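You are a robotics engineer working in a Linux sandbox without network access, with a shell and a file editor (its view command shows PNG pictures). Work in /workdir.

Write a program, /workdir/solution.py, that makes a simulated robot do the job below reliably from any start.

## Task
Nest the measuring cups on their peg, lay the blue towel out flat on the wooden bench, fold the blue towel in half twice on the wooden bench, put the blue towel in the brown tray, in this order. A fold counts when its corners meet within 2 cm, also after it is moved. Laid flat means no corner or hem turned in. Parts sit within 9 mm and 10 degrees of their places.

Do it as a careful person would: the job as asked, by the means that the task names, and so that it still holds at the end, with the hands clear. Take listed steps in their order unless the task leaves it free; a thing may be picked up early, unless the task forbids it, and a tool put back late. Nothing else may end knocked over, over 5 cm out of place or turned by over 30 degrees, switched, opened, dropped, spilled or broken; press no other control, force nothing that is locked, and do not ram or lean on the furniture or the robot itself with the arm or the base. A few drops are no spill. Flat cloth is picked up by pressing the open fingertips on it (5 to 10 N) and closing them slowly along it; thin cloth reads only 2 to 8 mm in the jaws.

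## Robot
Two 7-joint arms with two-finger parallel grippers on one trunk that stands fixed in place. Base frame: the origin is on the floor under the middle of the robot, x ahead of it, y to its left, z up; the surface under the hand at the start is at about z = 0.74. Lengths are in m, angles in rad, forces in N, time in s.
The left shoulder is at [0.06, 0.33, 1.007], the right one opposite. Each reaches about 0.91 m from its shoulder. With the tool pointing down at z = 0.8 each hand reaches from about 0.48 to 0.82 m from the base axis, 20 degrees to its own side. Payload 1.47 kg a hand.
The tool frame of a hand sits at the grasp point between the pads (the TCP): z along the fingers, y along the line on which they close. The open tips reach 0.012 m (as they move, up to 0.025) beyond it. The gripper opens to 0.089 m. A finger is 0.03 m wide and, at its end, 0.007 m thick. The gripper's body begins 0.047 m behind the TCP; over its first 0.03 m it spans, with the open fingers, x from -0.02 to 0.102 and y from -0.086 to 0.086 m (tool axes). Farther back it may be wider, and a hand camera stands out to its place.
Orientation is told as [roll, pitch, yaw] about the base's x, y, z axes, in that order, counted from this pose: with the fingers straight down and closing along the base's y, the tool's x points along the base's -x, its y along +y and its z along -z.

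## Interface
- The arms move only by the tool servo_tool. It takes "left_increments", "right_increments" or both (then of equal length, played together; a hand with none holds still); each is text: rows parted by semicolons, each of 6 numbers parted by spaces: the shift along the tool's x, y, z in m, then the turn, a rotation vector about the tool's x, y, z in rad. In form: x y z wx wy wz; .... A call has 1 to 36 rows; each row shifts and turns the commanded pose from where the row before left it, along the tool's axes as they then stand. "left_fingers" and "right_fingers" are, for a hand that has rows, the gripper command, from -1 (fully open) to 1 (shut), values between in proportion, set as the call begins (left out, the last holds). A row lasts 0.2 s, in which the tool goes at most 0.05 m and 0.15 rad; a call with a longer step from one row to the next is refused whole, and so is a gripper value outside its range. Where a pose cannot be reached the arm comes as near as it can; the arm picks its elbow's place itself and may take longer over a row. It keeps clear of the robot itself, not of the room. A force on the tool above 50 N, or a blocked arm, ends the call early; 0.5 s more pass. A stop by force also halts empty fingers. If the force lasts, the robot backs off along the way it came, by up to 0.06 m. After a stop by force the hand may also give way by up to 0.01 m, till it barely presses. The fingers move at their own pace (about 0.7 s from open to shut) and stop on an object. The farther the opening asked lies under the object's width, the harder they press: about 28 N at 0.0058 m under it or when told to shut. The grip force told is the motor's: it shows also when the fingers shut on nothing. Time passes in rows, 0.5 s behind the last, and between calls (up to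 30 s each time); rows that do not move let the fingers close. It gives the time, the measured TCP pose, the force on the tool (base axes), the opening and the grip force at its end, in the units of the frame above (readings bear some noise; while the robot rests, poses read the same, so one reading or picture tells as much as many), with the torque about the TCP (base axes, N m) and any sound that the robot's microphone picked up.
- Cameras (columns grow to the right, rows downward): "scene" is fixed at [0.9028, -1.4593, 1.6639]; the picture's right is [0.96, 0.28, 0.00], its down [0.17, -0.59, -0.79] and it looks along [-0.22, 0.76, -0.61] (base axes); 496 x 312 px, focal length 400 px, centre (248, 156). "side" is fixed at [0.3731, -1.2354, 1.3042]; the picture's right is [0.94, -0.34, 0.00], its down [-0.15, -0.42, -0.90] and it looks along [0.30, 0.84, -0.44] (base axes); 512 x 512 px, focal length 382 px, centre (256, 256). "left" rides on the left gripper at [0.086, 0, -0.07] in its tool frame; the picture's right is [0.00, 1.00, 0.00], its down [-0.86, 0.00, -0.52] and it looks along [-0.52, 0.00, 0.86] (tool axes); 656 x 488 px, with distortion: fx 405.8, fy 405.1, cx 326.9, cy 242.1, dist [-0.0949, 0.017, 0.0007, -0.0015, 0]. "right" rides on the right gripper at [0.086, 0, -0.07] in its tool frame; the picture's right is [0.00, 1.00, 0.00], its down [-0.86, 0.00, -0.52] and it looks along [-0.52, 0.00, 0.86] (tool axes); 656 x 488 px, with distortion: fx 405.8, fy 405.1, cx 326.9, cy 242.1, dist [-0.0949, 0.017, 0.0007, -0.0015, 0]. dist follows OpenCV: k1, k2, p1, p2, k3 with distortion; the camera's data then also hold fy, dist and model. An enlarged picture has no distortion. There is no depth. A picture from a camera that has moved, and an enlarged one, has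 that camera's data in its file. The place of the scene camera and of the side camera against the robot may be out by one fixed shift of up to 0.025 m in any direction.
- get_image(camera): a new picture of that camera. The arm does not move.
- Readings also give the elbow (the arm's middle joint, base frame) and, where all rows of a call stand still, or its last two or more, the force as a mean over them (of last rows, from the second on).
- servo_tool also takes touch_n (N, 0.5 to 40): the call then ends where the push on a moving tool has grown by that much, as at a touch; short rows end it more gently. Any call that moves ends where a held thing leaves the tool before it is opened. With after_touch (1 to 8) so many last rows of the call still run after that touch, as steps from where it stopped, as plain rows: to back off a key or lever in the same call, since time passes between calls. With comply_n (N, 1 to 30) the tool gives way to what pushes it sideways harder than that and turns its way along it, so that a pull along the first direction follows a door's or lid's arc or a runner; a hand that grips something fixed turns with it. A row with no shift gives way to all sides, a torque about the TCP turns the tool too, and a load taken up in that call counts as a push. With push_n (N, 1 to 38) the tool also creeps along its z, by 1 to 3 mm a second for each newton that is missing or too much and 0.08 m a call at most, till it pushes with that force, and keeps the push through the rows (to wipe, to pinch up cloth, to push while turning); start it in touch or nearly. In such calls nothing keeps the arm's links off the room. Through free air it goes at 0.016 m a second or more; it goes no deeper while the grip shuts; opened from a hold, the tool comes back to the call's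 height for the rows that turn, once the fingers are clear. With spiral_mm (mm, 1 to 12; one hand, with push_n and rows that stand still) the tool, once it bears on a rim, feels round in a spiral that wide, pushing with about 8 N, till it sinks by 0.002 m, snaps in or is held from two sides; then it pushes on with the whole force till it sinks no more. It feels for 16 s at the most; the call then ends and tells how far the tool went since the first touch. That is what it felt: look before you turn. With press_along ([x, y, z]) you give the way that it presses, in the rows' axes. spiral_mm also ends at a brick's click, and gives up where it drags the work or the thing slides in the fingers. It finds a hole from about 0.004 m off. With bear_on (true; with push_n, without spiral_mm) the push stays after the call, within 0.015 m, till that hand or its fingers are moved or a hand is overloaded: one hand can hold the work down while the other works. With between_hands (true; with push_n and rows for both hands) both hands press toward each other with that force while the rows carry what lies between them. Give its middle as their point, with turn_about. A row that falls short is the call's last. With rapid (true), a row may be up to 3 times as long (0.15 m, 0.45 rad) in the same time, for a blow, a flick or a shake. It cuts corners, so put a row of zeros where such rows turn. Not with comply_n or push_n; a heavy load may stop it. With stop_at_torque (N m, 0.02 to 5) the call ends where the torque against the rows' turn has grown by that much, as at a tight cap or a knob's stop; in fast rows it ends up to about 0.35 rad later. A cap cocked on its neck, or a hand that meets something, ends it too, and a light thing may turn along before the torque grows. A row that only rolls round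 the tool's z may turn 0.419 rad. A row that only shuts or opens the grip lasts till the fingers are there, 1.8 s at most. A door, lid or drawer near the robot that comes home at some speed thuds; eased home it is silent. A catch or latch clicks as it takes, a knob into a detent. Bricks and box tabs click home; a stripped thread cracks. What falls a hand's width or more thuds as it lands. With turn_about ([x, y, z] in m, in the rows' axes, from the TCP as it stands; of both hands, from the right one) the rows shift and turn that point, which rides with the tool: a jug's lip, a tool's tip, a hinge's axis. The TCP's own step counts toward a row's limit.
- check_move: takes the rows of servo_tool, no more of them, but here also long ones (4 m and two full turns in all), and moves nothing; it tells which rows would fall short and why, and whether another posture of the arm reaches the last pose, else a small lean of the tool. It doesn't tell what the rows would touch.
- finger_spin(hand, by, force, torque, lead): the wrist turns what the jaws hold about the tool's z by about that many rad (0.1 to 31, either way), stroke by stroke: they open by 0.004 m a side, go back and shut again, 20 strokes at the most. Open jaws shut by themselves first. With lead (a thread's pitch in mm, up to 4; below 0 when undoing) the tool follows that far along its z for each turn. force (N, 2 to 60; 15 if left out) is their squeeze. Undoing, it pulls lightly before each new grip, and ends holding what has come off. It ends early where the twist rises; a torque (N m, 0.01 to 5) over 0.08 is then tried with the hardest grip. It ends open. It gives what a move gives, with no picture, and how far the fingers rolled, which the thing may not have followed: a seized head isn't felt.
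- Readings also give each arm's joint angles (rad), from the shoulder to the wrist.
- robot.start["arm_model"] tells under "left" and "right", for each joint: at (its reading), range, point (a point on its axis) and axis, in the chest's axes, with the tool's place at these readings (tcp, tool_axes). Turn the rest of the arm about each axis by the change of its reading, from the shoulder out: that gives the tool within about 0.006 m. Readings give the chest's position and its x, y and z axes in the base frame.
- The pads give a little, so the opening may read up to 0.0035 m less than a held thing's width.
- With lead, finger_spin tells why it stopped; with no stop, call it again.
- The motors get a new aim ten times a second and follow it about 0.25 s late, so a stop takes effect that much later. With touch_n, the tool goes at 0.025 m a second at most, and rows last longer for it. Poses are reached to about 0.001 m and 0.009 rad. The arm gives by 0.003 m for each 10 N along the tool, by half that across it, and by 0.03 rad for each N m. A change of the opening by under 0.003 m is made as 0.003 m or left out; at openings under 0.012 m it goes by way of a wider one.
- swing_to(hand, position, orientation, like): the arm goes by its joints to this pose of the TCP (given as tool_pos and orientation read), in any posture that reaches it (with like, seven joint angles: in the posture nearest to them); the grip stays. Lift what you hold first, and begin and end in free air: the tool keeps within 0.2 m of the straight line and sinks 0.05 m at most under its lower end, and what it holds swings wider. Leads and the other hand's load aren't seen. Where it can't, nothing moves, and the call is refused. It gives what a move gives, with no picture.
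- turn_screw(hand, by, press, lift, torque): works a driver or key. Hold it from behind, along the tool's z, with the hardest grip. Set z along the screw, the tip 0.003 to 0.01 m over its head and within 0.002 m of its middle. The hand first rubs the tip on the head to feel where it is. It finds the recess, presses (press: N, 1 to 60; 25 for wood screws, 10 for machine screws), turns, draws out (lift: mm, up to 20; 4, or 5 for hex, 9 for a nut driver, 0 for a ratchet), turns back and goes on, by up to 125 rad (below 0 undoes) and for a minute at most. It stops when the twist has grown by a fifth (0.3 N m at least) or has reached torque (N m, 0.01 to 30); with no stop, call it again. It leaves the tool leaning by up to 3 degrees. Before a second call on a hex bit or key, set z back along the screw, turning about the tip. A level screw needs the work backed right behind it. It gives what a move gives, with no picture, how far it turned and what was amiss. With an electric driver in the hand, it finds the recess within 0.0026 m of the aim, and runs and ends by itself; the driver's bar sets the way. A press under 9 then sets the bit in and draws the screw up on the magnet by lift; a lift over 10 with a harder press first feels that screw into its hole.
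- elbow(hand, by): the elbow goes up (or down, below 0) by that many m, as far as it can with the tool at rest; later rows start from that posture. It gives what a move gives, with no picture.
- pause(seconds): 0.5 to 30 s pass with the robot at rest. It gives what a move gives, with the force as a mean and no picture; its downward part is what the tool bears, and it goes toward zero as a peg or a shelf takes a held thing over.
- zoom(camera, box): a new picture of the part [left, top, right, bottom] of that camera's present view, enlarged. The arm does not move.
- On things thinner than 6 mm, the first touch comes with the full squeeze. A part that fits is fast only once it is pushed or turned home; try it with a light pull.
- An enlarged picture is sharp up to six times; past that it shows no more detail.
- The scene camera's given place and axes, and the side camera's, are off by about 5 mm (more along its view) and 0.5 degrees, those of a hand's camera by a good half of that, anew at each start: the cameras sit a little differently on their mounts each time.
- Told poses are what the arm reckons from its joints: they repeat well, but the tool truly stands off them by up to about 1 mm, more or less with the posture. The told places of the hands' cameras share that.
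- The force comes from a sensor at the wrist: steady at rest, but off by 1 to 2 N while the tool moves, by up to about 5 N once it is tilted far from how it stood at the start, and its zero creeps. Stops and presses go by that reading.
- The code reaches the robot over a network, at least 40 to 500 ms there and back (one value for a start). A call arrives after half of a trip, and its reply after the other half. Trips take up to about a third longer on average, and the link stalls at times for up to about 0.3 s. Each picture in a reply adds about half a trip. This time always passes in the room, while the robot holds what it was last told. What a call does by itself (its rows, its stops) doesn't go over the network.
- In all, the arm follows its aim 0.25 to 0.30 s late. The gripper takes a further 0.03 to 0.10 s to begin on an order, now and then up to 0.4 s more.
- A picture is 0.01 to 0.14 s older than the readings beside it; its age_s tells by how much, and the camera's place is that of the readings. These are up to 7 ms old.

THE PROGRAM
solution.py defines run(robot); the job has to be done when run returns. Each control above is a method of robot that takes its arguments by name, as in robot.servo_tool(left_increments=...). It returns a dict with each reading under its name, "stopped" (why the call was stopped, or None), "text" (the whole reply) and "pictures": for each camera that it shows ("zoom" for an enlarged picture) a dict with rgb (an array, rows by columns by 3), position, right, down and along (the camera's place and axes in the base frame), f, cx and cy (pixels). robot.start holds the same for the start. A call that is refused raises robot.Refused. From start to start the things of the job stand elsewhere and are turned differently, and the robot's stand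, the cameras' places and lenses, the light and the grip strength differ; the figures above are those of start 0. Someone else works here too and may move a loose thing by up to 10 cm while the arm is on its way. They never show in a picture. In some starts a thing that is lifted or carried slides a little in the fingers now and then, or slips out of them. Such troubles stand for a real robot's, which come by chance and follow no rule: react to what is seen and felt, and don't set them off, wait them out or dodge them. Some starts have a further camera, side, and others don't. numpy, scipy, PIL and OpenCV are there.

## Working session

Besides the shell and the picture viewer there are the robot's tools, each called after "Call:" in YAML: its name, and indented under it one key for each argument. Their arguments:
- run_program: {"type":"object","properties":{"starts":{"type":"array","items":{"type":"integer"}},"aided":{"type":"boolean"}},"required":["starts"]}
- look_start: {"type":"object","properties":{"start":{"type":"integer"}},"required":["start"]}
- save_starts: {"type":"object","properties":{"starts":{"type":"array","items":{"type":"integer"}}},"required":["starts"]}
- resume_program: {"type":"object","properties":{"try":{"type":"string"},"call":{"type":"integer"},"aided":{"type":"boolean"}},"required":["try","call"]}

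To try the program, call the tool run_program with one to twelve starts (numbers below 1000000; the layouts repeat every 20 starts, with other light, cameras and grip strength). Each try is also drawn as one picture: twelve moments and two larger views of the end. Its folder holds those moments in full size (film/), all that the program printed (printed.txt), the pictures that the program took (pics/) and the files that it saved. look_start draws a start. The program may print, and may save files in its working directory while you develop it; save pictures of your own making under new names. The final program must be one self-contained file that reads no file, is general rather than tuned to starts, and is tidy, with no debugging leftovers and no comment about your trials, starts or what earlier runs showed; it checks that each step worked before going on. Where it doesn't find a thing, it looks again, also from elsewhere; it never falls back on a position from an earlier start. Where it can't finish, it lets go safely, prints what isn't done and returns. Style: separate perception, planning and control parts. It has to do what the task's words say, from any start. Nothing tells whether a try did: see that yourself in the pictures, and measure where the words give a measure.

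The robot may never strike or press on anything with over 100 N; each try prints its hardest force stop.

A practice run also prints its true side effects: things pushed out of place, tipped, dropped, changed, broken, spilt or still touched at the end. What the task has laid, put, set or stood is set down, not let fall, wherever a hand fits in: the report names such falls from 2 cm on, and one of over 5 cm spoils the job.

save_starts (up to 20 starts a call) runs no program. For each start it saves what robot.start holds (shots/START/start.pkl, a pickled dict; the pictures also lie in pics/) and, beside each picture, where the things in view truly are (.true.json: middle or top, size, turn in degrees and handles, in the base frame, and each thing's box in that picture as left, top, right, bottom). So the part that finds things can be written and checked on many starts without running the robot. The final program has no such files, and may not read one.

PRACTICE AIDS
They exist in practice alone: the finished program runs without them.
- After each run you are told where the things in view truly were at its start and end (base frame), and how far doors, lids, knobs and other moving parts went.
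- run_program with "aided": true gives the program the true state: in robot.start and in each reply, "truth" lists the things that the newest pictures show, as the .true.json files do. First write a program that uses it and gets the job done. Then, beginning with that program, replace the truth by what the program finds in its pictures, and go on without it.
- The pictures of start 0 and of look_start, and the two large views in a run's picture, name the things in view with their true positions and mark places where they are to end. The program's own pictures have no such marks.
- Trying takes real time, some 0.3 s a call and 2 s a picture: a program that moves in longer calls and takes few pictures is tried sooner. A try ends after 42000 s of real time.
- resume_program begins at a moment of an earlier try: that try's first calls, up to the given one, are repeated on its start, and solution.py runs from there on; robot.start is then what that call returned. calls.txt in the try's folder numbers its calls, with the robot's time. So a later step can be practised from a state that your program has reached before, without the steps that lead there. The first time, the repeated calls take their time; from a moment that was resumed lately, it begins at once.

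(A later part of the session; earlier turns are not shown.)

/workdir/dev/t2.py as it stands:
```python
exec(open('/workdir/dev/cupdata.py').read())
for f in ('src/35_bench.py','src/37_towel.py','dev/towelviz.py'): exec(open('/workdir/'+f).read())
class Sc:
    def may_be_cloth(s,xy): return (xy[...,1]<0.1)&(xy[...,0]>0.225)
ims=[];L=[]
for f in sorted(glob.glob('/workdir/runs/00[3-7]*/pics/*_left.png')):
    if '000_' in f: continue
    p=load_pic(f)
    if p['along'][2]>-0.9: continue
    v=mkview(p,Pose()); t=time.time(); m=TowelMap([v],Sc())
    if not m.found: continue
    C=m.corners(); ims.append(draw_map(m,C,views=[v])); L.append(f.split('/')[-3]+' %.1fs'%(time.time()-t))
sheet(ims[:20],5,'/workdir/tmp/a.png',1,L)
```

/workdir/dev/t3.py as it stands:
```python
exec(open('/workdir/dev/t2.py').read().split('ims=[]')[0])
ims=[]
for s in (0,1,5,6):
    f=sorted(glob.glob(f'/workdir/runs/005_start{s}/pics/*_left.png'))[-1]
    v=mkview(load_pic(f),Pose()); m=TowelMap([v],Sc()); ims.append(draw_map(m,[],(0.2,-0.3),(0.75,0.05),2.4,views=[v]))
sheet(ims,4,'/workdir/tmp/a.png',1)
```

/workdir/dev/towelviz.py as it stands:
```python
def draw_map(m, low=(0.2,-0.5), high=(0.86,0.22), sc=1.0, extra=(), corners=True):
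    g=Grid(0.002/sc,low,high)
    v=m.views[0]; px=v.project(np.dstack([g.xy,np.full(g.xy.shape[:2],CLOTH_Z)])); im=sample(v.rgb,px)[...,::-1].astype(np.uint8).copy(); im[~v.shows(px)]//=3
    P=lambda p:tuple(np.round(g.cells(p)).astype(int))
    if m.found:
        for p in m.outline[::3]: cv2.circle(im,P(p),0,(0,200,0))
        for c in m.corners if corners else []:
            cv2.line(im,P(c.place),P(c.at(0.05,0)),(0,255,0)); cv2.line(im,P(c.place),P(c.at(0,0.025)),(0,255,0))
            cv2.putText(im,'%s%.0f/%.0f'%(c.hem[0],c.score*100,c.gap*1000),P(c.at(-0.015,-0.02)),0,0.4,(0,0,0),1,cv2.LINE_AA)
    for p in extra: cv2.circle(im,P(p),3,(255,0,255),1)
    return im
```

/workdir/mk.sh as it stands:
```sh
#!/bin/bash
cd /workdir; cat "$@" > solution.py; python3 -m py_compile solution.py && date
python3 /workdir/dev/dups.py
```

View /workdir/tmp/a.png

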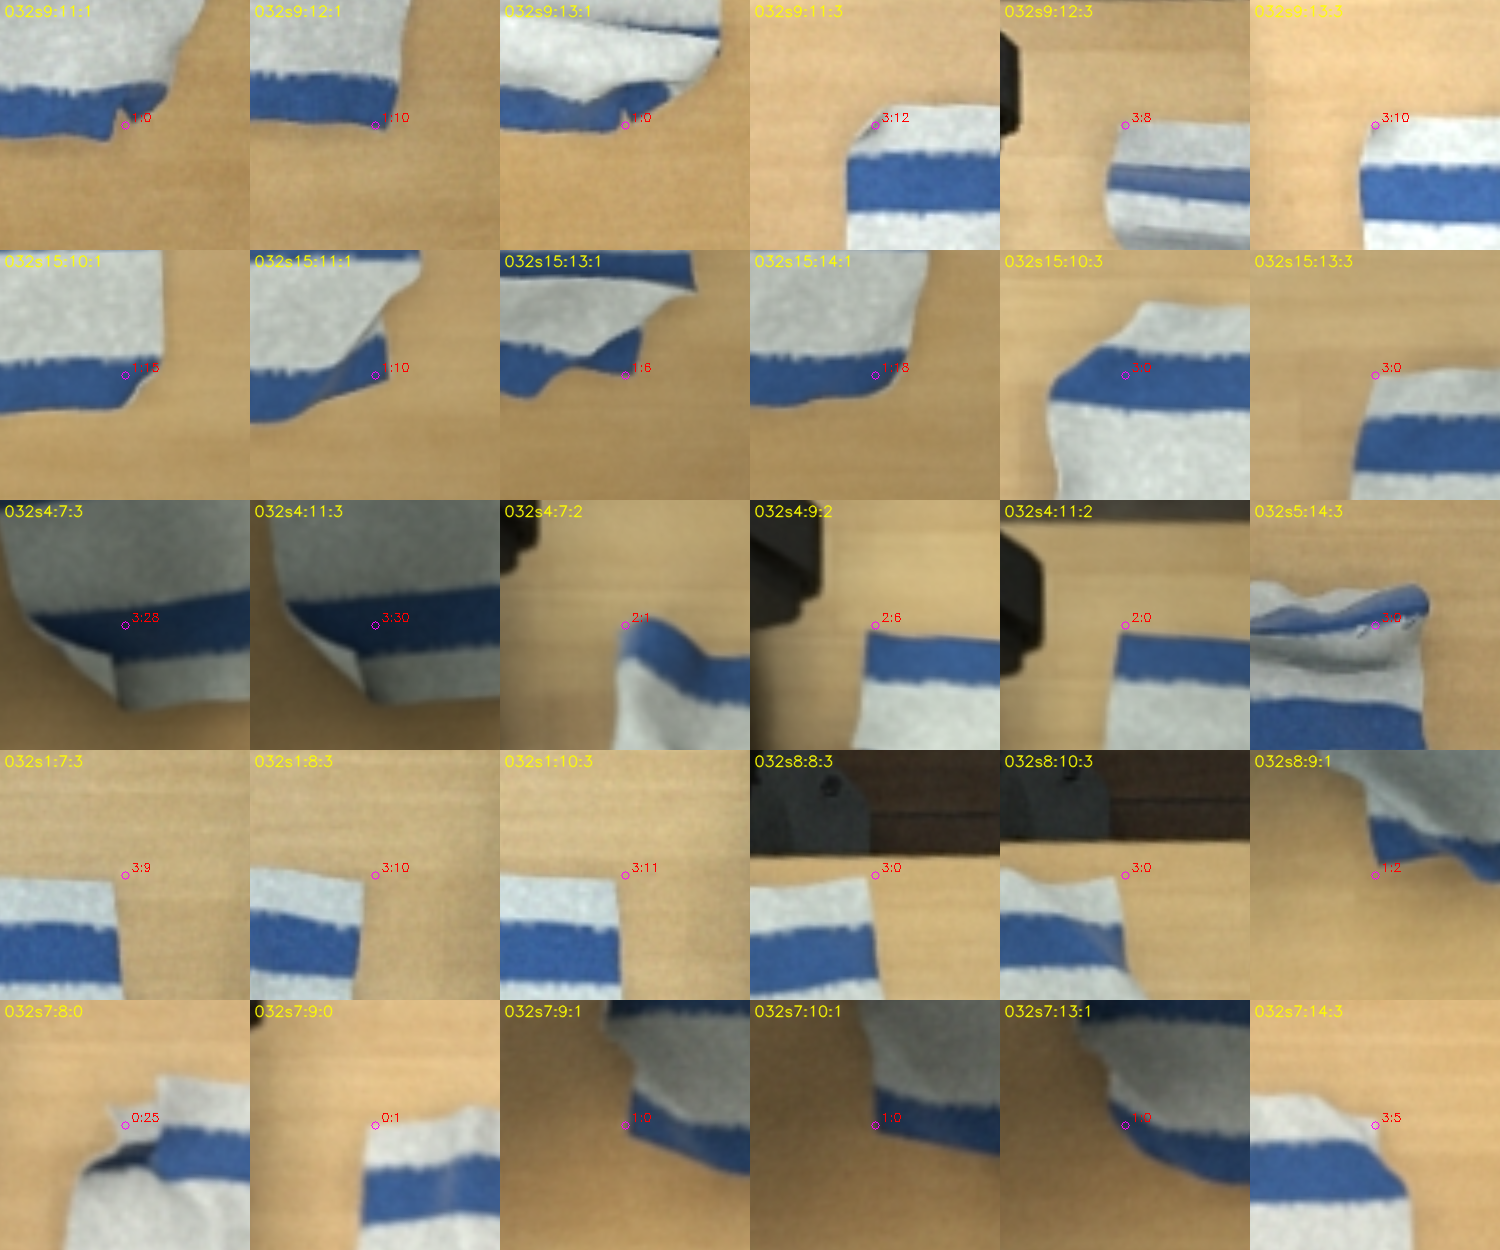

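```bash
cd /workdir && sed -n '1,/^CUPS/p' runs/032_start2/log.txt | cut -c1-230 | sed -n '12,60p'; cat tmp/t3.py; cat dev/offline.py
```

```text
#12 t=15.4 w=4 servo[12]  r [ 0.36  -0.401  1.08 ] [ 0.    0.   -3.14] F[-0.1  0.4 -0.2] op0.0888/0 q[ 0.2 -0.6 -0.3  2.2 -0.2  1.5 -0.1]  
#13 t=17.2 w=2 servo[6] left_fin=-1.0 l [0.355 0.347 0.954] [ 0.    0.   -1.96] F[ 0.2 -0.1  0.4] op0.0888/0 q[ 0.7 -0.8 -0.6  2.6 -0.4  1.2  1.5]  
#14 get_image left
  refit yellow share 0.79 at [342.612 318.788 792.935] tilt 0.3 yaw 68.2 | err [-0.5 -1.9  1.1] yaw 0.2 truetilt 0
  hold (array([0.066, 0.   , 0.018]), array([-1.,  0.,  0.]), array([ 0.,  0., -1.]), array([-0.159, -0.227, -0.   ,  2.797, -0.01 ,  0.573, -2.103]))
#15 t=22.9 w=4 servo[24] left_fin=0.06 l [0.367 0.379 0.861] [0.01 0.   1.18] F[-0.1  0.   0.3] op0.0423/0 q[ 1.2 -1.2 -1.2  2.6 -1.1  1.4 -1.3]  
#16 t=23.7 w=1 servo[1]  l [0.367 0.38  0.861] [ 0.01 -0.01  1.2 ] F[0.  0.  0.3] op0.0423/0 q[ 1.2 -1.2 -1.2  2.6 -1.1  1.4 -1.3]  
#17 get_image left
  pregrasp yellow share 0.96 at [342.47  319.528 792.132] tilt 0.3 yaw 68.2 | err [-0.7 -1.3  0. ] yaw 0.2 truetilt 0
#18 t=26.4 w=2 servo[6] touch_n=4 l [0.368 0.381 0.81 ] [0.   0.   1.19] F[-0.1  0.1  0. ] op0.0423/0 q[ 1.2 -1.2 -1.4  2.7 -1.2  1.3 -1.2]  
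#19 t=28.2 w=2 servo[1] left_fin=0.73 l [0.367 0.381 0.81 ] [-0.    0.    1.19] F[0.  0.2 0.1] op0.0200/28 q[ 1.2 -1.2 -1.4  2.7 -1.2  1.3 -1.2]  
#20 t=30.6 w=3 servo[8]  l [0.397 0.357 0.884] [0.   0.01 1.19] F[0.1 0.  0.1] op0.0120/0 q[ 1.3 -1.1 -1.2  2.5 -1.   1.4 -1.2] stopped in row 8 (left hand): the held thing left the tool; the commanded pose is now the measured one
#21 t=31.6 w=1 servo[1] left_fin=0.28 l [0.397 0.357 0.884] [0.   0.01 1.19] F[-0.1  0.1  0.1] op0.0320/0 q[ 1.3 -1.1 -1.2  2.5 -1.   1.4 -1.2]  
#22 t=32.6 w=1 servo[2]  l [0.396 0.357 0.97 ] [-0.    0.01  1.19] F[0.3 0.2 0.2] op0.0320/0 q[ 1.3 -1.1 -1.   2.4 -0.8  1.6 -1.3]  
#23 t=34.9 w=2 swing[]  l [0.509 0.366 1.05 ] [ 0.   -0.   -3.06] F[0.  0.1 0.3] op0.0320/0 q[-0.1 -0.1 -0.   1.9 -0.   1.3  0. ]  
#24 t=38.0 w=2 servo[12] left_fin=-1.0 l [0.353 0.347 0.955] [ 0.    0.   -1.96] F[0.2 0.1 0.3] op0.0883/0 q[-0.2 -0.6  0.1  2.6  0.1  1.1  1.1]  
#25 get_image left
  refit yellow share 0.29 at [362.13  302.136 774.286] tilt 24.2 yaw 82.7 | err [-14.1 -11.7 -12.1] yaw 14.7 truetilt 0
#26 t=41.3 w=2 servo[12] left_fin=-1.0 l [0.29  0.321 1.093] [0.   0.37 3.1 ] F[-0.8  0.3 -0.4] op0.0883/0 q[ 0.2 -1.2 -0.1  2.6 -0.1  1.4  0.1]  
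#27 get_image left
  search yellow share 0.99 at [379.946 317.963 770.713] tilt 172.4 yaw 68.4 | err [ 0.2  0.3 21. ] yaw 0.4 truetilt 0
#28 t=44.5 w=2 servo[12] left_fin=-1.0 l [0.392 0.346 0.935] [-0.   -0.   -1.95] F[-0.3  0.4  0.2] op0.0883/0 q[-0.2 -0.4  0.1  2.6  0.1  1.   1.1]  
#29 get_image left
  refit yellow share 0.80 at [380.635 317.233 760.797] tilt 166.4 yaw 69.3 | err [-1.  -2.7 14.1] yaw 1.3 truetilt 0
#30 t=50.1 w=4 servo[24] left_fin=-1.0 l [0.384 0.316 0.973] [-0.    0.    1.55] F[ 0.   0.1 -0.1] op0.0883/0 q[ 0.4 -0.5 -0.3  2.5 -0.1  1.2 -1.4]  
#31 get_image left
#32 t=53.2 w=2 servo[12] left_fin=-1.0 l [0.4   0.333 0.975] [ 0.    0.   -3.13] F[-0.3  0.1  0.1] op0.0883/0 q[ 0.  -0.4 -0.   2.4 -0.   1.1  0. ]  
#33 get_image left
#34 t=56.4 w=2 servo[12] left_fin=-1.0 l [0.382 0.349 0.974] [-0.    0.   -1.53] F[-0.1  0.3  0. ] op0.0883/0 q[-0.3 -0.5  0.2  2.5  0.1  1.2  1.5]  
#35 get_image left
  lying share 0.73 at [379.172 320.017 762.82 ] tilt 166.9 yaw 68.6 | err [ 0.1 -1.7 16.9] yaw 0.6 truetilt 0
  hold None
#36 t=59.1 w=2 servo[6] left_fin=-1.0 l [0.39  0.347 0.931] [-0.    0.   -1.95] F[0.  0.4 0. ] op0.0883/0 q[-0.2 -0.4  0.2  2.6  0.1  1.   1.1]  
#37 get_image left
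  refit yellow share 0.72 at [381.155 317.635 761.184] tilt 166.7 yaw 69.3 | err [-0.3 -2.4 14.5] yaw 1.3 truetilt 0
#38 t=64.8 w=4 servo[24] left_fin=-1.0 l [0.384 0.317 0.975] [-0.    0.    1.55] F[-0.1  0.4  0.4] op0.0883/0 q[ 0.3 -0.5 -0.3  2.5 -0.1  1.2 -1.4]  
#39 get_image left
#40 t=67.9 w=2 servo[12] left_fin=-1.0 l [0.401 0.333 0.974] [ 0.    0.   -3.13] F[0.2 0.3 0.3] op0.0883/0 q[ 0.  -0.4 -0.   2.4 -0.   1.1  0. ]  
#41 get_image left
#42 t=71.0 w=2 servo[12] left_fin=-1.0 l [0.384 0.35  0.975] [ 0.   -0.   -1.53] F[0.  0.2 0.2] op0.0883/0 q[-0.3 -0.5  0.2  2.5  0.1  1.2  1.4]  
#43 get_image left
  lying share 0.72 at [379.377 320.157 762.504] tilt 166.9 yaw 68.8 | err [-0.  -1.4 16.6] yaw 0.8 truetilt 0
  hold None
#44 t=73.8 w=2 servo[6] left_fin=-1.0 l [0.39  0.348 0.931] [-0.   -0.   -1.94] F[0.2 0.3 0.2] op0.0883/0 q[-0.2 -0.4  0.2  2.6  0.1  1.   1.1]  
#45 get_image left
  refit yellow share 0.73 at [381.428 317.838 761.51 ] tilt 165.6 yaw 69.4 | err [-0.4 -2.5 15.2] yaw 1.4 truetilt 0
#46 t=79.4 w=4 servo[24] left_fin=-1.0 l [0.384 0.317 0.976] [-0.01 -0.    1.55] F[0.2 0.2 0. ] op0.0883/0 q[ 0.4 -0.5 -0.3  2.5 -0.2  1.2 -1.4]  
#47 get_image left
#48 t=82.5 w=2 servo[12] left_fin=-1.0 l [0.401 0.333 0.975] [-0.   -0.   -3.13] F[-0.1  0.2  0. ] op0.0883/0 q[ 0.  -0.4 -0.   2.4 -0.   1.1  0. ]  
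import sys,os
os.makedirs('/workdir/tmp/fake_start1', exist_ok=True); os.chdir('/workdir/tmp/fake_start1')
exec(open('/workdir/solution.py').read()); exec(open('/workdir/dev/offline.py').read())
def looks(d, s, want=lambda l: 'held {}' in l or 'held []' in l):
    first=pickle.load(open('/workdir/shots/%d/start.pkl'%(s%20),'rb'))
    class R: start=first
    arms=Arms(R); eyes=Eyes(arms); views={}
    for hand in HANDS:
        pics=[load_pic(f) for f in sorted(glob.glob(d+'/pics/*_%s.png'%hand))[1:5]]
        tools=[told_pose(p)*eyes.tool_in_camera[hand] for p in pics]
        views[hand]=eyes.calibrate(hand,[(p,t,[t.apply(part) for part in finger_parts(FULL_OPENING)]) for p,t in zip(pics,tools)])[1:]
    scene=Scene(find_bench_edge(views['left']+views['right']),find_tray(views['right']),find_board(views['left']),[])
    L=open(d+'/log.txt').read().split('\n'); files=sorted(glob.glob(d+'/pics/*.png')); files=[f for f in files if not os.path.basename(f).startswith('000')]; k=0
    for l in L:
        if 'get_image' in l: k+=1
        if l.startswith('LOOK') and want(l):
            f=files[k-1]; hand=f.split('_')[-1][:-4]; p=load_pic(f); t=told_pose(p)*eyes.tool_in_camera[hand]
            m=TowelMap([eyes.view(hand,(p,t,[t.apply(part) for part in finger_parts(FULL_OPENING)]))],scene); K=np.array(eval(l[l.rindex('[['):])) if '[[' in l else np.zeros((0,3))
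            if m.found: yield m,K,l.split()[1],scene,arms.model
if __name__=='__main__':
  ims=[];lab=[]
  for a in sys.argv[1:]:
    run_,s=a.split('s'); s=int(s)
    for m,K,n,scene,models in looks('/workdir/runs/%s_start%d'%(run_,s),s):
        if m.area>0.135 or m.area<0.02: continue
        t=time.time(); H=hold_pairs(m); plan=None
        for k,h in enumerate(H[:30]):
            plan=plan_spread(models,scene,h)
            if plan: break
        lo=np.array([0.2,scene.lane-0.3]); im=draw_map(m,lo,lo+[0.64,0.6],extra=K)
        print(a,n,'rank',k,'%.2f %.2f'%(H[0][0].drawback,h[0].drawback),bool(plan),'%.1f'%(time.time()-t))
        for x in H[0]: cv2.circle(im,tuple(((x.spot-lo)/0.002)[::-1].round().astype(int)),8,(0,255,255),2)
        for p in plan[0] if plan else ():
            u,v=((np.array([p.hold.spot+k*PINCH/2*p.hold.way for k in (1,-1)])-lo)/0.002)[:,::-1].round().astype(int)
            cv2.line(im,tuple(u),tuple(v),(0,0,255) if p.hand=='left' else (0,140,255),3)
        ims.append(im); lab.append('%s/%s'%(a,n))
  sheet(ims[:35],7,'/workdir/tmp/a.png',0.6,lab)
import sys; sys.path.insert(0,"/workdir")
from tools_sheet import sheet
import json, glob, pickle
np.set_printoptions(precision=3, suppress=True, linewidth=200)
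def load_pic(f):
    d=json.load(open(f[:-4]+'.json')); d['rgb']=cv2.imread(f)[:,:,::-1].copy(); return d
def ortho(v,x0=0.2,x1=0.9,y0=-0.5,y1=0.25,res=0.001,z=0.741):
    X,Y=np.meshgrid(np.arange(x0,x1,res),np.arange(y0,y1,res),indexing='ij')
    uv=v.project(np.stack([X,Y,np.full_like(X,z)],-1)).astype(np.float32)
    return cv2.remap(v.rgb,uv[...,0],uv[...,1],cv2.INTER_CUBIC)
```

```bash
cd /workdir && for s in 0 1 2 4 5 6 7 8 9 10 13 15; do echo -n "$s: "; sed -n '1,/^CUPS/p' runs/032_start$s/log.txt | grep -c "  hold"; done; grep -n "stopped\|N:" runs/032_start13/log.txt | grep -v "touch" | cut -c1-420 | head; grep -n "force" runs/032_start13/log.txt | cut -c1-420 | head
```

```text
0: 6
1: 4
2: 6
4: 4
5: 5
6: 4
7: 4
8: 4
9: 5
10: 4
13: 4
15: 8
193:#133 t=253.1 w=43 servo[20]  l [0.582 0.024 0.829] [ 0.01 -0.01  2.36] F[-0.6 -1.9 -4.3] op0.0027/5 q[ 0.7  0.6 -0.2  1.6  0.1  1.  -0.3] | r [ 0.557 -0.226  0.815] [ 0.55 -1.17 -0.37] F[0.9 3.7 1.9] op0.0027/11 q[ 0.2  0.8 -0.   2.6 -0.  -1.4 -2.9] stopped in row 20 (right hand): the force on the tool passed its limit at 68 N (the readings are from after th 
161:#112 t=200.4 w=29 servo[19] touch_n=3 l [0.542 0.066 1.286] [ 0.25  0.32 -3.11] F[-0.1 -2.4 -0.5] op0.0032/11 q[0.5 0.1 0.  1.1 0.1 1.5 0.5] | r [ 0.546 -0.259  1.284] [-0.16  0.11  2.45] F[0.7 2.6 0.5] op0.0024/10 q[0.1 0.2 0.  0.9 0.  1.8 0.8] stopped in row 19 (right hand): the force on the tool changed by as much as was asked; the commanded pose now  
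185:#129 t=241.3 w=6 servo[9] touch_n=3 l [0.38  0.02  1.288] [-0.    0.05  2.36] F[ 0.2 -3.2 -0.5] op0.0027/6 q[ 0.9  0.2 -0.1  0.8  0.   2.1 -0. ] | r [ 0.358 -0.234  1.266] [ 0.73 -1.12 -0.46] F[0.5 4.1 1.5] op0.0027/10 q[ 0.6 -1.3 -0.2  2.7 -0.6  0.6 -2.4] stopped in row 2 (left hand): the force on the tool changed by as much as was asked; the commanded pose now li 
193:#133 t=253.1 w=43 servo[20]  l [0.582 0.024 0.829] [ 0.01 -0.01  2.36] F[-0.6 -1.9 -4.3] op0.0027/5 q[ 0.7  0.6 -0.2  1.6  0.1  1.  -0.3] | r [ 0.557 -0.226  0.815] [ 0.55 -1.17 -0.37] F[0.9 3.7 1.9] op0.0027/11 q[ 0.2  0.8 -0.   2.6 -0.  -1.4 -2.9] stopped in row 20 (right hand): the force on the tool passed its limit at 68 N (the readings are from after th 
232:#165 t=320.3 w=7 servo[7] touch_n=3 l [0.381 0.047 1.286] [0.   0.   1.58] F[ 0.4 -1.1 -0.1] op0.0024/12 q[ 0.6  0.2  0.1  0.8 -0.   2.1 -0.8] | r [ 0.38  -0.252  1.286] [-0.   -0.01  1.57] F[0.3 1.  0. ] op0.0027/11 q[ 0.4 -0.2 -0.1  1.3 -0.   2.   1.8] stopped in row 6 (right hand): the force on the tool changed by as much as was asked; the commanded pose now l 
264:#187 t=366.4 w=9 servo[7] touch_n=3 l [0.542 0.055 1.285] [-0.3   0.18  1.55] F[ 0.3 -1.7 -0.4] op0.0027/7 q[ 0.5  0.2  0.1  0.9  0.   1.6 -1. ] | r [ 0.548 -0.253  1.285] [ 0.14  0.03 -1.56] F[0.1 1.7 0.6] op0.0032/6 q[-0.   0.3  0.3  0.8 -0.1  2.  -1.4] stopped in row 6 (left hand): the force on the tool changed by as much as was asked; the commanded pose now li 
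295:#208 t=410.7 w=11 servo[7] touch_n=3 l [0.38  0.055 1.288] [0.   0.   1.58] F[-0.1 -0.7  0. ] op0.0027/7 q[ 0.5  0.2  0.3  0.9 -0.   2.1 -0.8] | r [ 0.381 -0.253  1.288] [ 0.   -0.   -1.56] F[0.2 0.5 0.2] op0.0027/10 q[ 0.1 -0.2  0.1  1.3  0.   2.1 -1.4] stopped in row 7 (left hand): the force on the tool changed by as much as was asked; the commanded pose now li 
327:#230 t=457.4 w=11 servo[8] touch_n=3 l [0.542 0.055 1.284] [-0.3   0.18  1.54] F[-0.1 -1.7 -0.1] op0.0027/11 q[ 0.5  0.2  0.1  0.9 -0.   1.6 -1. ] | r [ 0.546 -0.253  1.285] [ 0.15  0.03 -1.57] F[0.3 2.3 0.5] op0.0032/10 q[ 0.   0.3  0.2  0.8 -0.1  2.  -1.4] stopped in row 7 (left hand): the force on the tool changed by as much as was asked; the commanded pose now li 
373:#260 t=526.6 w=8 servo[8] touch_n=3 l [0.379 0.055 1.288] [-0.    0.    1.61] F[-0.1 -1.6 -0.3] op0.0027/5 q[ 0.5  0.2  0.3  0.9 -0.1  2.1 -0.8] | r [ 0.381 -0.257  1.286] [-0.   -0.   -1.51] F[ 0.1  1.6 -0.2] op0.0027/5 q[ 0.2 -0.2  0.1  1.3  0.   2.1 -1.4] stopped in row 8 (left hand): the force on the tool changed by as much as was asked; the commanded pose now li 
405:#282 t=572.8 w=8 servo[8] touch_n=3 l [0.543 0.058 1.285] [-0.3   0.18  1.54] F[-0.3  0.   0. ] op0.0032/4 q[ 0.4  0.2  0.1  0.9 -0.   1.6 -1.1] | r [ 0.548 -0.254  1.286] [ 0.14  0.03 -1.56] F[0.2 0.8 0.1] op0.0032/8 q[ 0.   0.3  0.2  0.7 -0.   2.  -1.4] stopped in row 7 (right hand): the force on the tool changed by as much as was asked; the commanded pose now l 
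```

```bash
cd /workdir && sed -n '175,200p' runs/032_start13/log.txt | cut -c1-330; cat src/30_cups.py | sed -n '95,223p'
```

```text
#122 get_image right
LOOK 3 call 122 t=220 held [] area 0.643 open 0.63 [('0.96', 'blue gap3 true#1 err [ 3. -2.] z0.752')] [[0.348, -0.264, 0.741], [0.666, -0.054, 0.752], [0.463, 0.062, 0.741], [0.478, -0.024, 0.741]]
ACTION edge [-0.15] best -0.15 ['(0.63 -0.05) #1@39', '(0.43 -0.19) #0@106'] faces [-1, -1] took 0.1
#123 t=225.7 w=4 servo[18] right_fi=-0.04 left_fin=-0.04 l [ 0.626 -0.047  0.875] [0.   0.   1.34] F[0.1 0.1 0. ] op0.0456/0 q[ 0.7  0.9 -0.2  1.   0.1  1.2 -1.3] | r [ 0.427 -0.194  0.875] [ 0.    0.   -0.97] F[ 0.3 -0.1  0.4] op0.0464/0 q[ 0.6 -0.1 -0.2  2.5 -0.   0.8 -1.8]  
#124 t=227.4 w=3 servo[5]  l [ 0.626 -0.048  0.773] [0.   0.   1.34] F[-0.1  0.1 -0.2] op0.0456/0 q[ 0.7  1.  -0.1  1.1  0.1  1.  -1.3] | r [ 0.426 -0.194  0.772] [-0.    0.   -0.97] F[ 0.2 -0.1  0.5] op0.0464/0 q[ 0.6  0.1 -0.2  2.5  0.1  0.5 -1.9]  
#125 t=228.8 w=6 servo[4] push_n=7 left_fin=-0.04 right_fi=-0.04 l [ 0.628 -0.048  0.765] [-0.    0.    1.34] F[-0.6  0.5  5.7] op0.0461/0 q[ 0.7  1.  -0.1  1.1  0.1  1.  -1.3] | r [ 0.427 -0.194  0.765] [-0.    0.   -0.97] F[-1.7 -0.1  8.7] op0.0467/2 q[ 0.6  0.2 -0.2  2.5  0.1  0.4 -1.9]  
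#126 t=235.0 w=36 servo[4] push_n=7 left_fin=1.0 right_fi=1.0 l [ 0.625 -0.051  0.767] [-0.    0.01  1.34] F[-2.7 -3.1  6.2] op0.0032/8 q[ 0.7  1.  -0.1  1.1  0.1  1.  -1.3] | r [ 0.43  -0.192  0.766] [ 0.01 -0.   -0.97] F[4.  3.1 5.2] op0.0027/12 q[ 0.6  0.2 -0.2  2.5  0.1  0.4 -1.9]  
#127 t=235.8 w=5 servo[1]  l [ 0.623 -0.05   0.771] [0.   0.01 1.34] F[-3.7 -2.3 -0.3] op0.0032/7 q[ 0.7  1.  -0.1  1.2  0.1  1.  -1.3] | r [ 0.429 -0.193  0.775] [ 0.01 -0.   -0.97] F[3.9 2.3 0. ] op0.0027/11 q[ 0.6  0.1 -0.2  2.5  0.1  0.5 -1.9]  
  PINCH {'left': 0.0032, 'right': 0.0027}
#128 t=240.2 w=26 servo[19]  l [0.38  0.019 1.288] [0.   0.05 2.36] F[ 0.1 -5.6 -0.8] op0.0036/8 q[ 0.9  0.2 -0.1  0.8  0.   2.1 -0. ] | r [ 0.358 -0.232  1.266] [ 0.72 -1.12 -0.46] F[0.5 6.2 1.4] op0.0027/11 q[ 0.6 -1.3 -0.2  2.7 -0.6  0.6 -2.4]  
#129 t=241.3 w=6 servo[9] touch_n=3 l [0.38  0.02  1.288] [-0.    0.05  2.36] F[ 0.2 -3.2 -0.5] op0.0027/6 q[ 0.9  0.2 -0.1  0.8  0.   2.1 -0. ] | r [ 0.358 -0.234  1.266] [ 0.73 -1.12 -0.46] F[0.5 4.1 1.5] op0.0027/10 q[ 0.6 -1.3 -0.2  2.7 -0.6  0.6 -2.4] stopped in row 2 (left hand): the force on the tool changed by as much as
  SPAN 0.245 of 0.331 [ 0.2 -3.2 -0.5] [0.5 4.1 1.5]
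#130 get_image scene
   TOWEL open 0.17 top 1.28 [[0.407, -0.311, 1.164], [0.394, 0.028, 1.242], [0.36, 0.076, 0.986], [0.419, -0.203, 0.907]] {}
#131 t=245.2 w=19 servo[9] rapid=True l [0.38  0.02  1.289] [-0.    0.05  2.36] F[ 0.  -3.8 -0.4] op0.0027/6 q[ 0.8  0.2 -0.1  0.8  0.   2.1 -0. ] | r [ 0.358 -0.234  1.266] [ 0.73 -1.12 -0.46] F[0.4 4.4 1.3] op0.0027/11 q[ 0.6 -1.3 -0.2  2.7 -0.6  0.6 -2.4]  
  SHAKEN
#132 get_image scene
   TOWEL open 0.16 top 1.281 [[0.402, -0.31, 1.164], [0.394, 0.029, 1.243], [0.362, 0.076, 0.987], [0.414, -0.207, 0.907]] {}
#133 t=253.1 w=43 servo[20]  l [0.582 0.024 0.829] [ 0.01 -0.01  2.36] F[-0.6 -1.9 -4.3] op0.0027/5 q[ 0.7  0.6 -0.2  1.6  0.1  1.  -0.3] | r [ 0.557 -0.226  0.815] [ 0.55 -1.17 -0.37] F[0.9 3.7 1.9] op0.0027/11 q[ 0.2  0.8 -0.   2.6 -0.  -1.4 -2.9] stopped in row 20 (right hand): the force on the tool passed its limit at 68 N (
#134 t=254.3 w=6 servo[1] right_fi=-0.13 r [ 0.557 -0.226  0.816] [ 0.56 -1.18 -0.39] F[0.3 0.8 1.9] op0.0496/0 q[ 0.2  0.8 -0.   2.6 -0.  -1.5 -2.9]  
#135 t=255.3 w=4 servo[2]  r [ 0.556 -0.226  0.9  ] [ 0.56 -1.18 -0.39] F[0.3 0.8 1.8] op0.0496/0 q[ 0.4  0.4 -0.2  2.7 -0.  -1.2 -2.8]  
#136 t=257.8 w=10 servo[6]  l [0.565 0.004 0.772] [ 0.   -0.01  2.35] F[0.  0.1 0.8] op0.0027/6 q[ 0.7  0.7 -0.2  1.6  0.1  0.8 -0.3]  
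#137 t=258.6 w=4 servo[1]  l [0.565 0.004 0.772] [ 0.   -0.01  2.35] F[0.1 0.1 1. ] op0.0027/5 q[ 0.7  0.7 -0.2  1.6  0.1  0.8 -0.3]  
#138 t=259.6 w=5 servo[2] push_n=6 left_fin=1.0 l [0.565 0.004 0.769] [ 0.   -0.    2.36] F[-0.5  0.   2.9] op0.0024/5 q[ 0.7  0.7 -0.2  1.6  0.2  0.8 -0.3]  
#139 t=260.8 w=6 servo[3] push_n=6 l [0.588 0.025 0.768] [ 0.   -0.    2.35] F[-0.7 -1.4  4.9] op0.0024/6 q[ 0.7  0.7 -0.2  1.6  0.2  0.8 -0.4]  
#140 t=261.8 w=4 servo[2] push_n=6 left_fin=0.53 l [0.594 0.032 0.767] [ 0.   -0.    2.35] F[-1.1 -0.9  5. ] op0.0213/0 q[ 0.6  0.7 -0.2  1.6  0.2  0.8 -0.4]  

class Cup:
    """A cup found in pictures: its pose, and the share of its outline that the pictures bear out."""

    def __init__(self, name, pose, share=0.0):
        self.name, self.pose, self.share = name, pose, share

    @property
    def tilt(self):
        return float(np.arccos(np.clip(self.pose.axes[2, 2], -1, 1)))

    def parts(self):
        return [self.pose.apply(part) for part in cup_parts(self.name)]


def sight_cup(view, name, pose, reach, sharp, nested=False):
    with_hole = sharp and name != PEG_CUP and not nested
    holes = [circle(HOLE_RADIUS, z, HOLE_X, 24) for z in (HANDLE_TOP, HANDLE_UNDER)] * with_hole
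    points, tangents = outline(view, pose, cup_parts(name, nested), holes)
    pixels = view.project(pose.apply(points))
    shown = view.shows(pixels)
    points, tangents, pixels = points[shown], tangents[shown], pixels[shown]
    if not len(points):
        return Sighting(view, points, pixels, pixels, np.zeros(0))
    normals = normals_of(view, pose.apply(points), tangents @ pose.axes.T)
    offset, weights = colour_edges(view, name, pixels, normals, max(reach, 3))
    if sharp:
        offset, clarity = sharp_edges(view, pixels, normals, reach)
        weights = clarity * np.clip(0.2 * (not nested) + 2 * weights, 0, 1)
    return Sighting(view, points, pixels + offset[:, None] * normals, normals, weights)


def borne_out(name, pose, views, nested=False):
    """The share of a cup's outline at this pose that the views show where it should be."""
    sightings = [sight_cup(view, name, pose, 5, False, nested) for view in views]
    agree = np.concatenate([(sighting.weights > 0.3) & (np.abs(sighting.misses(pose)) < 2.5) for sighting in sightings])
    return agree.sum() / max(len(agree), 40)


def fit_cup(name, pose, views, reaches=(12, 8, 5, 3), slack=FREE, sharp=True, nested=False):
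    """Fits a cup's pose to its outline in the views, first by its colour and then by the sharp edges."""
    anchor = pose
    for reach, by_sharp in [(reach, False) for reach in reaches] + [(2, True), (1.5, True)] * sharp:
        sightings = [sight_cup(view, name, pose, reach, by_sharp, nested) for view in views]
        pose = adjust(pose, sightings, 0.4 if by_sharp else reach / 3, anchor, slack)
    return Cup(name, pose, borne_out(name, pose, views, nested))


def levelled(pose):
    return Pose(pose.place, turn([0, 0, heading(pose.axes[:, 0])]))


def fit_peg_cup(pose, view, inner):
    """Fits the biggest cup, which stands level with the inner cups in it, near where it was seen before."""
    view.hide([cup.pose.apply(cup_parts(cup.name, True)[0]) for cup in inner])
    return fit_cup(PEG_CUP, levelled(pose), [view], slack=UPRIGHT, nested=bool(inner))


def peg_shows(view, peg_cup):
    """Whether the peg's tip is in plain sight, with no handle lying on it."""
    tip = peg_cup.pose.apply(circle(0.0015, PEG_HEIGHT - 0.003, HOLE_X, 8))
    return sample(view.likeness(PEG_CUP), view.project(tip)[None]).mean() > 0.5


def refine_mount(mount, views, cups):
    """Corrects a camera's mount until the cups agree in all its views."""
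    poses = [cup.pose for cup in cups]
    holds = [(levelled(cup.pose), UPRIGHT) if cup.tilt < 0.16 else (cup.pose, FREE) for cup in cups]
    for reach, sharp in ((8, False), (4, False), (2, True), (1.5, True), (1.5, True)):
        poses = mount.refine([(pose, *hold, [sight_cup(view, cup.name, pose, reach, sharp) for view in views])
                              for cup, pose, hold in zip(cups, poses, holds)], 0.5 if sharp else reach / 3)
        for view in views:
            view.pose = view.told * mount.pose


def cup_spots(view, name):
    """Where on the bench a patch of a cup's colour is about as wide as its body."""
    mask = cv2.morphologyEx(((view.likeness(name) > 0.5) & (view.free > 0)).astype(np.uint8), cv2.MORPH_CLOSE,
                            np.ones((5, 5), np.uint8))
    depth = cv2.distanceTransform(cv2.copyMakeBorder(mask, 1, 1, 1, 1, cv2.BORDER_CONSTANT), cv2.DIST_L2, 5)[1:-1, 1:-1]
    count, labels, stats, _ = cv2.connectedComponentsWithStats((depth > 4).astype(np.uint8))
    spots = []
    for label in 1 + np.argsort(-stats[1:, cv2.CC_STAT_AREA])[:12]:
        patch = depth * (labels == label)
        spot = view.on_plane(np.argwhere(patch > 0.85 * patch.max()).mean(0)[::-1], BENCH_Z + 0.03)
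        width = patch.max() * ((spot - view.pose.place) @ view.pose.axes[:, 2]) / view.focal[0]
        if 0.45 < width / CUP_RADIUS[name] < 1.4 and 0.15 < spot[0] < 1.0 and abs(spot[1]) < 0.8:
            spots.append(spot)
    return spots


def cup_guesses(name, spot, views):
    """The likeliest poses of a cup about a spot, for each way in which it can rest, the best first."""
    lying = np.arcsin((CUP_RADIUS[name] - HANDLE_HALF) / HANDLE_END)
    rests = [np.eye(3), turn([0, 0.3, 0]), turn([np.pi, 0, 0]),
             turn([0, lying, 0]) @ turn([np.pi / 2, 0, 0]), turn([0, lying, 0]) @ turn([-np.pi / 2, 0, 0])]
    handle = np.linspace((CUP_RADIUS[name] + 0.012, 0, 0), (HANDLE_END - 0.003, 0, 0), 12)
    guesses = []
    for index, rest in enumerate(rests):
        poses = [Pose(spot, turn([0, 0, yaw]) @ rest) * Pose([0, 0, CUP_HEIGHT / 2]) for yaw in np.arange(0, 6.28, 0.07)]
        lines = np.array([pose.apply(handle) for pose in poses])
        beside = np.array([np.cross(pose.axes[:, 0], UP) for pose in poses])[:, None] * 0.022
        scores = np.zeros(len(poses))
        for view in views:
            for shift, weight in ((0, 1.0), (beside, -0.5), (-beside, -0.5)):
                pixels = view.project(lines + shift)
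                scores += weight * (sample(view.likeness(name), pixels) * view.shows(pixels)).mean(1)
        scores = np.convolve(np.r_[scores[-1], scores, scores[0]], [0.3, 0.4, 0.3], "valid")
        guesses.append((scores.max() * (1.0 if index < 2 else 0.8), poses[int(scores.argmax())]))
    return sorted(guesses, key=lambda guess: -guess[0])


def find_cup(name, views):
    """The cup of this colour as the views show it, or None."""
    spots = []
    for spot in (spot for view in views for spot in cup_spots(view, name)):
        near = [group for group in spots if np.linalg.norm(group[0] - spot) < 0.03]
        near[0].append(spot) if near else spots.append([spot])
    guesses = [guess for group in spots for guess in cup_guesses(name, np.mean(group, 0), views)]
    best, best_worth = None, 0.55
    for _, pose in sorted(guesses, key=lambda guess: -guess[0])[:8]:
        cup = fit_cup(name, pose, views, sharp=False)
        lowest = min(part[:, 2].min() for part in cup.parts())
        worth = cup.share - 0.1 * (cup.tilt > 2.0)
        if -0.016 < lowest - BENCH_Z < 0.05 and worth > best_worth:
            best, best_worth = cup, worth
        if best_worth > 0.9:
            break
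    return best
```

```bash
cd /workdir && ls && wc -l src/* dev/run_t4.py && cat mkt.sh sum.sh
```

```text
__pycache__
cupsum.sh
dev
fl.sh
maps.py
mk.sh
mkt.sh
pics
runs
shots
show.py
solution.py
src
src_bak_015
src_bak_029
src_bak_030
src_bak_cups
start0
sum.sh
tmp
tools_sheet.py
   131 src/00_head.py
   248 src/20_vision.py
   223 src/30_cups.py
   104 src/35_bench.py
   178 src/37_towel.py
   138 src/40_plan.py
   173 src/42_plan_cups.py
   258 src/44_plan_towel.py
   150 src/50_control.py
   243 src/60_cupjob.py
   252 src/70_toweljob.py
    14 src/90_run.py
    39 dev/run_t4.py
  2151 total
#!/bin/bash
cd /workdir; ./mk.sh src/00* src/20* src/3* src/4* src/50* src/60* src/7* src/90* dev/dbg.py dev/towelviz.py dev/towel_dbg.py "$@"
#!/bin/bash
# usage: sum.sh RUN starts...
r=$1; shift
for s in "$@"; do echo "=== $s"; grep -v '^#' runs/${r}_start$s/log.txt | sed -n '/^CUPS/,$p' | grep -v "TOWEL\|QUAD\|SHAKEN\|RESULT\|SCENE" | sed -E -e 's/^LOOK ([0-9]+) call ([0-9]+) t=([0-9]+) held \[\] area ([0-9.]+) open ([0-9.]+).*/\nL\1 c\2 t\3 open \5/' -e "s/  PINCH \{'left': /P /; s/, 'right': /\//; s/\}//" -e 's/  SPAN ([0-9.]+).*/S\1/' -e 's/ best .* faces/ f/; s/ took.*//; s/ACTION//' | tr '\n' '|' | sed -e 's/||/\n/g' -e 's/|/ /g' | cut -c1-220; echo; done
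```

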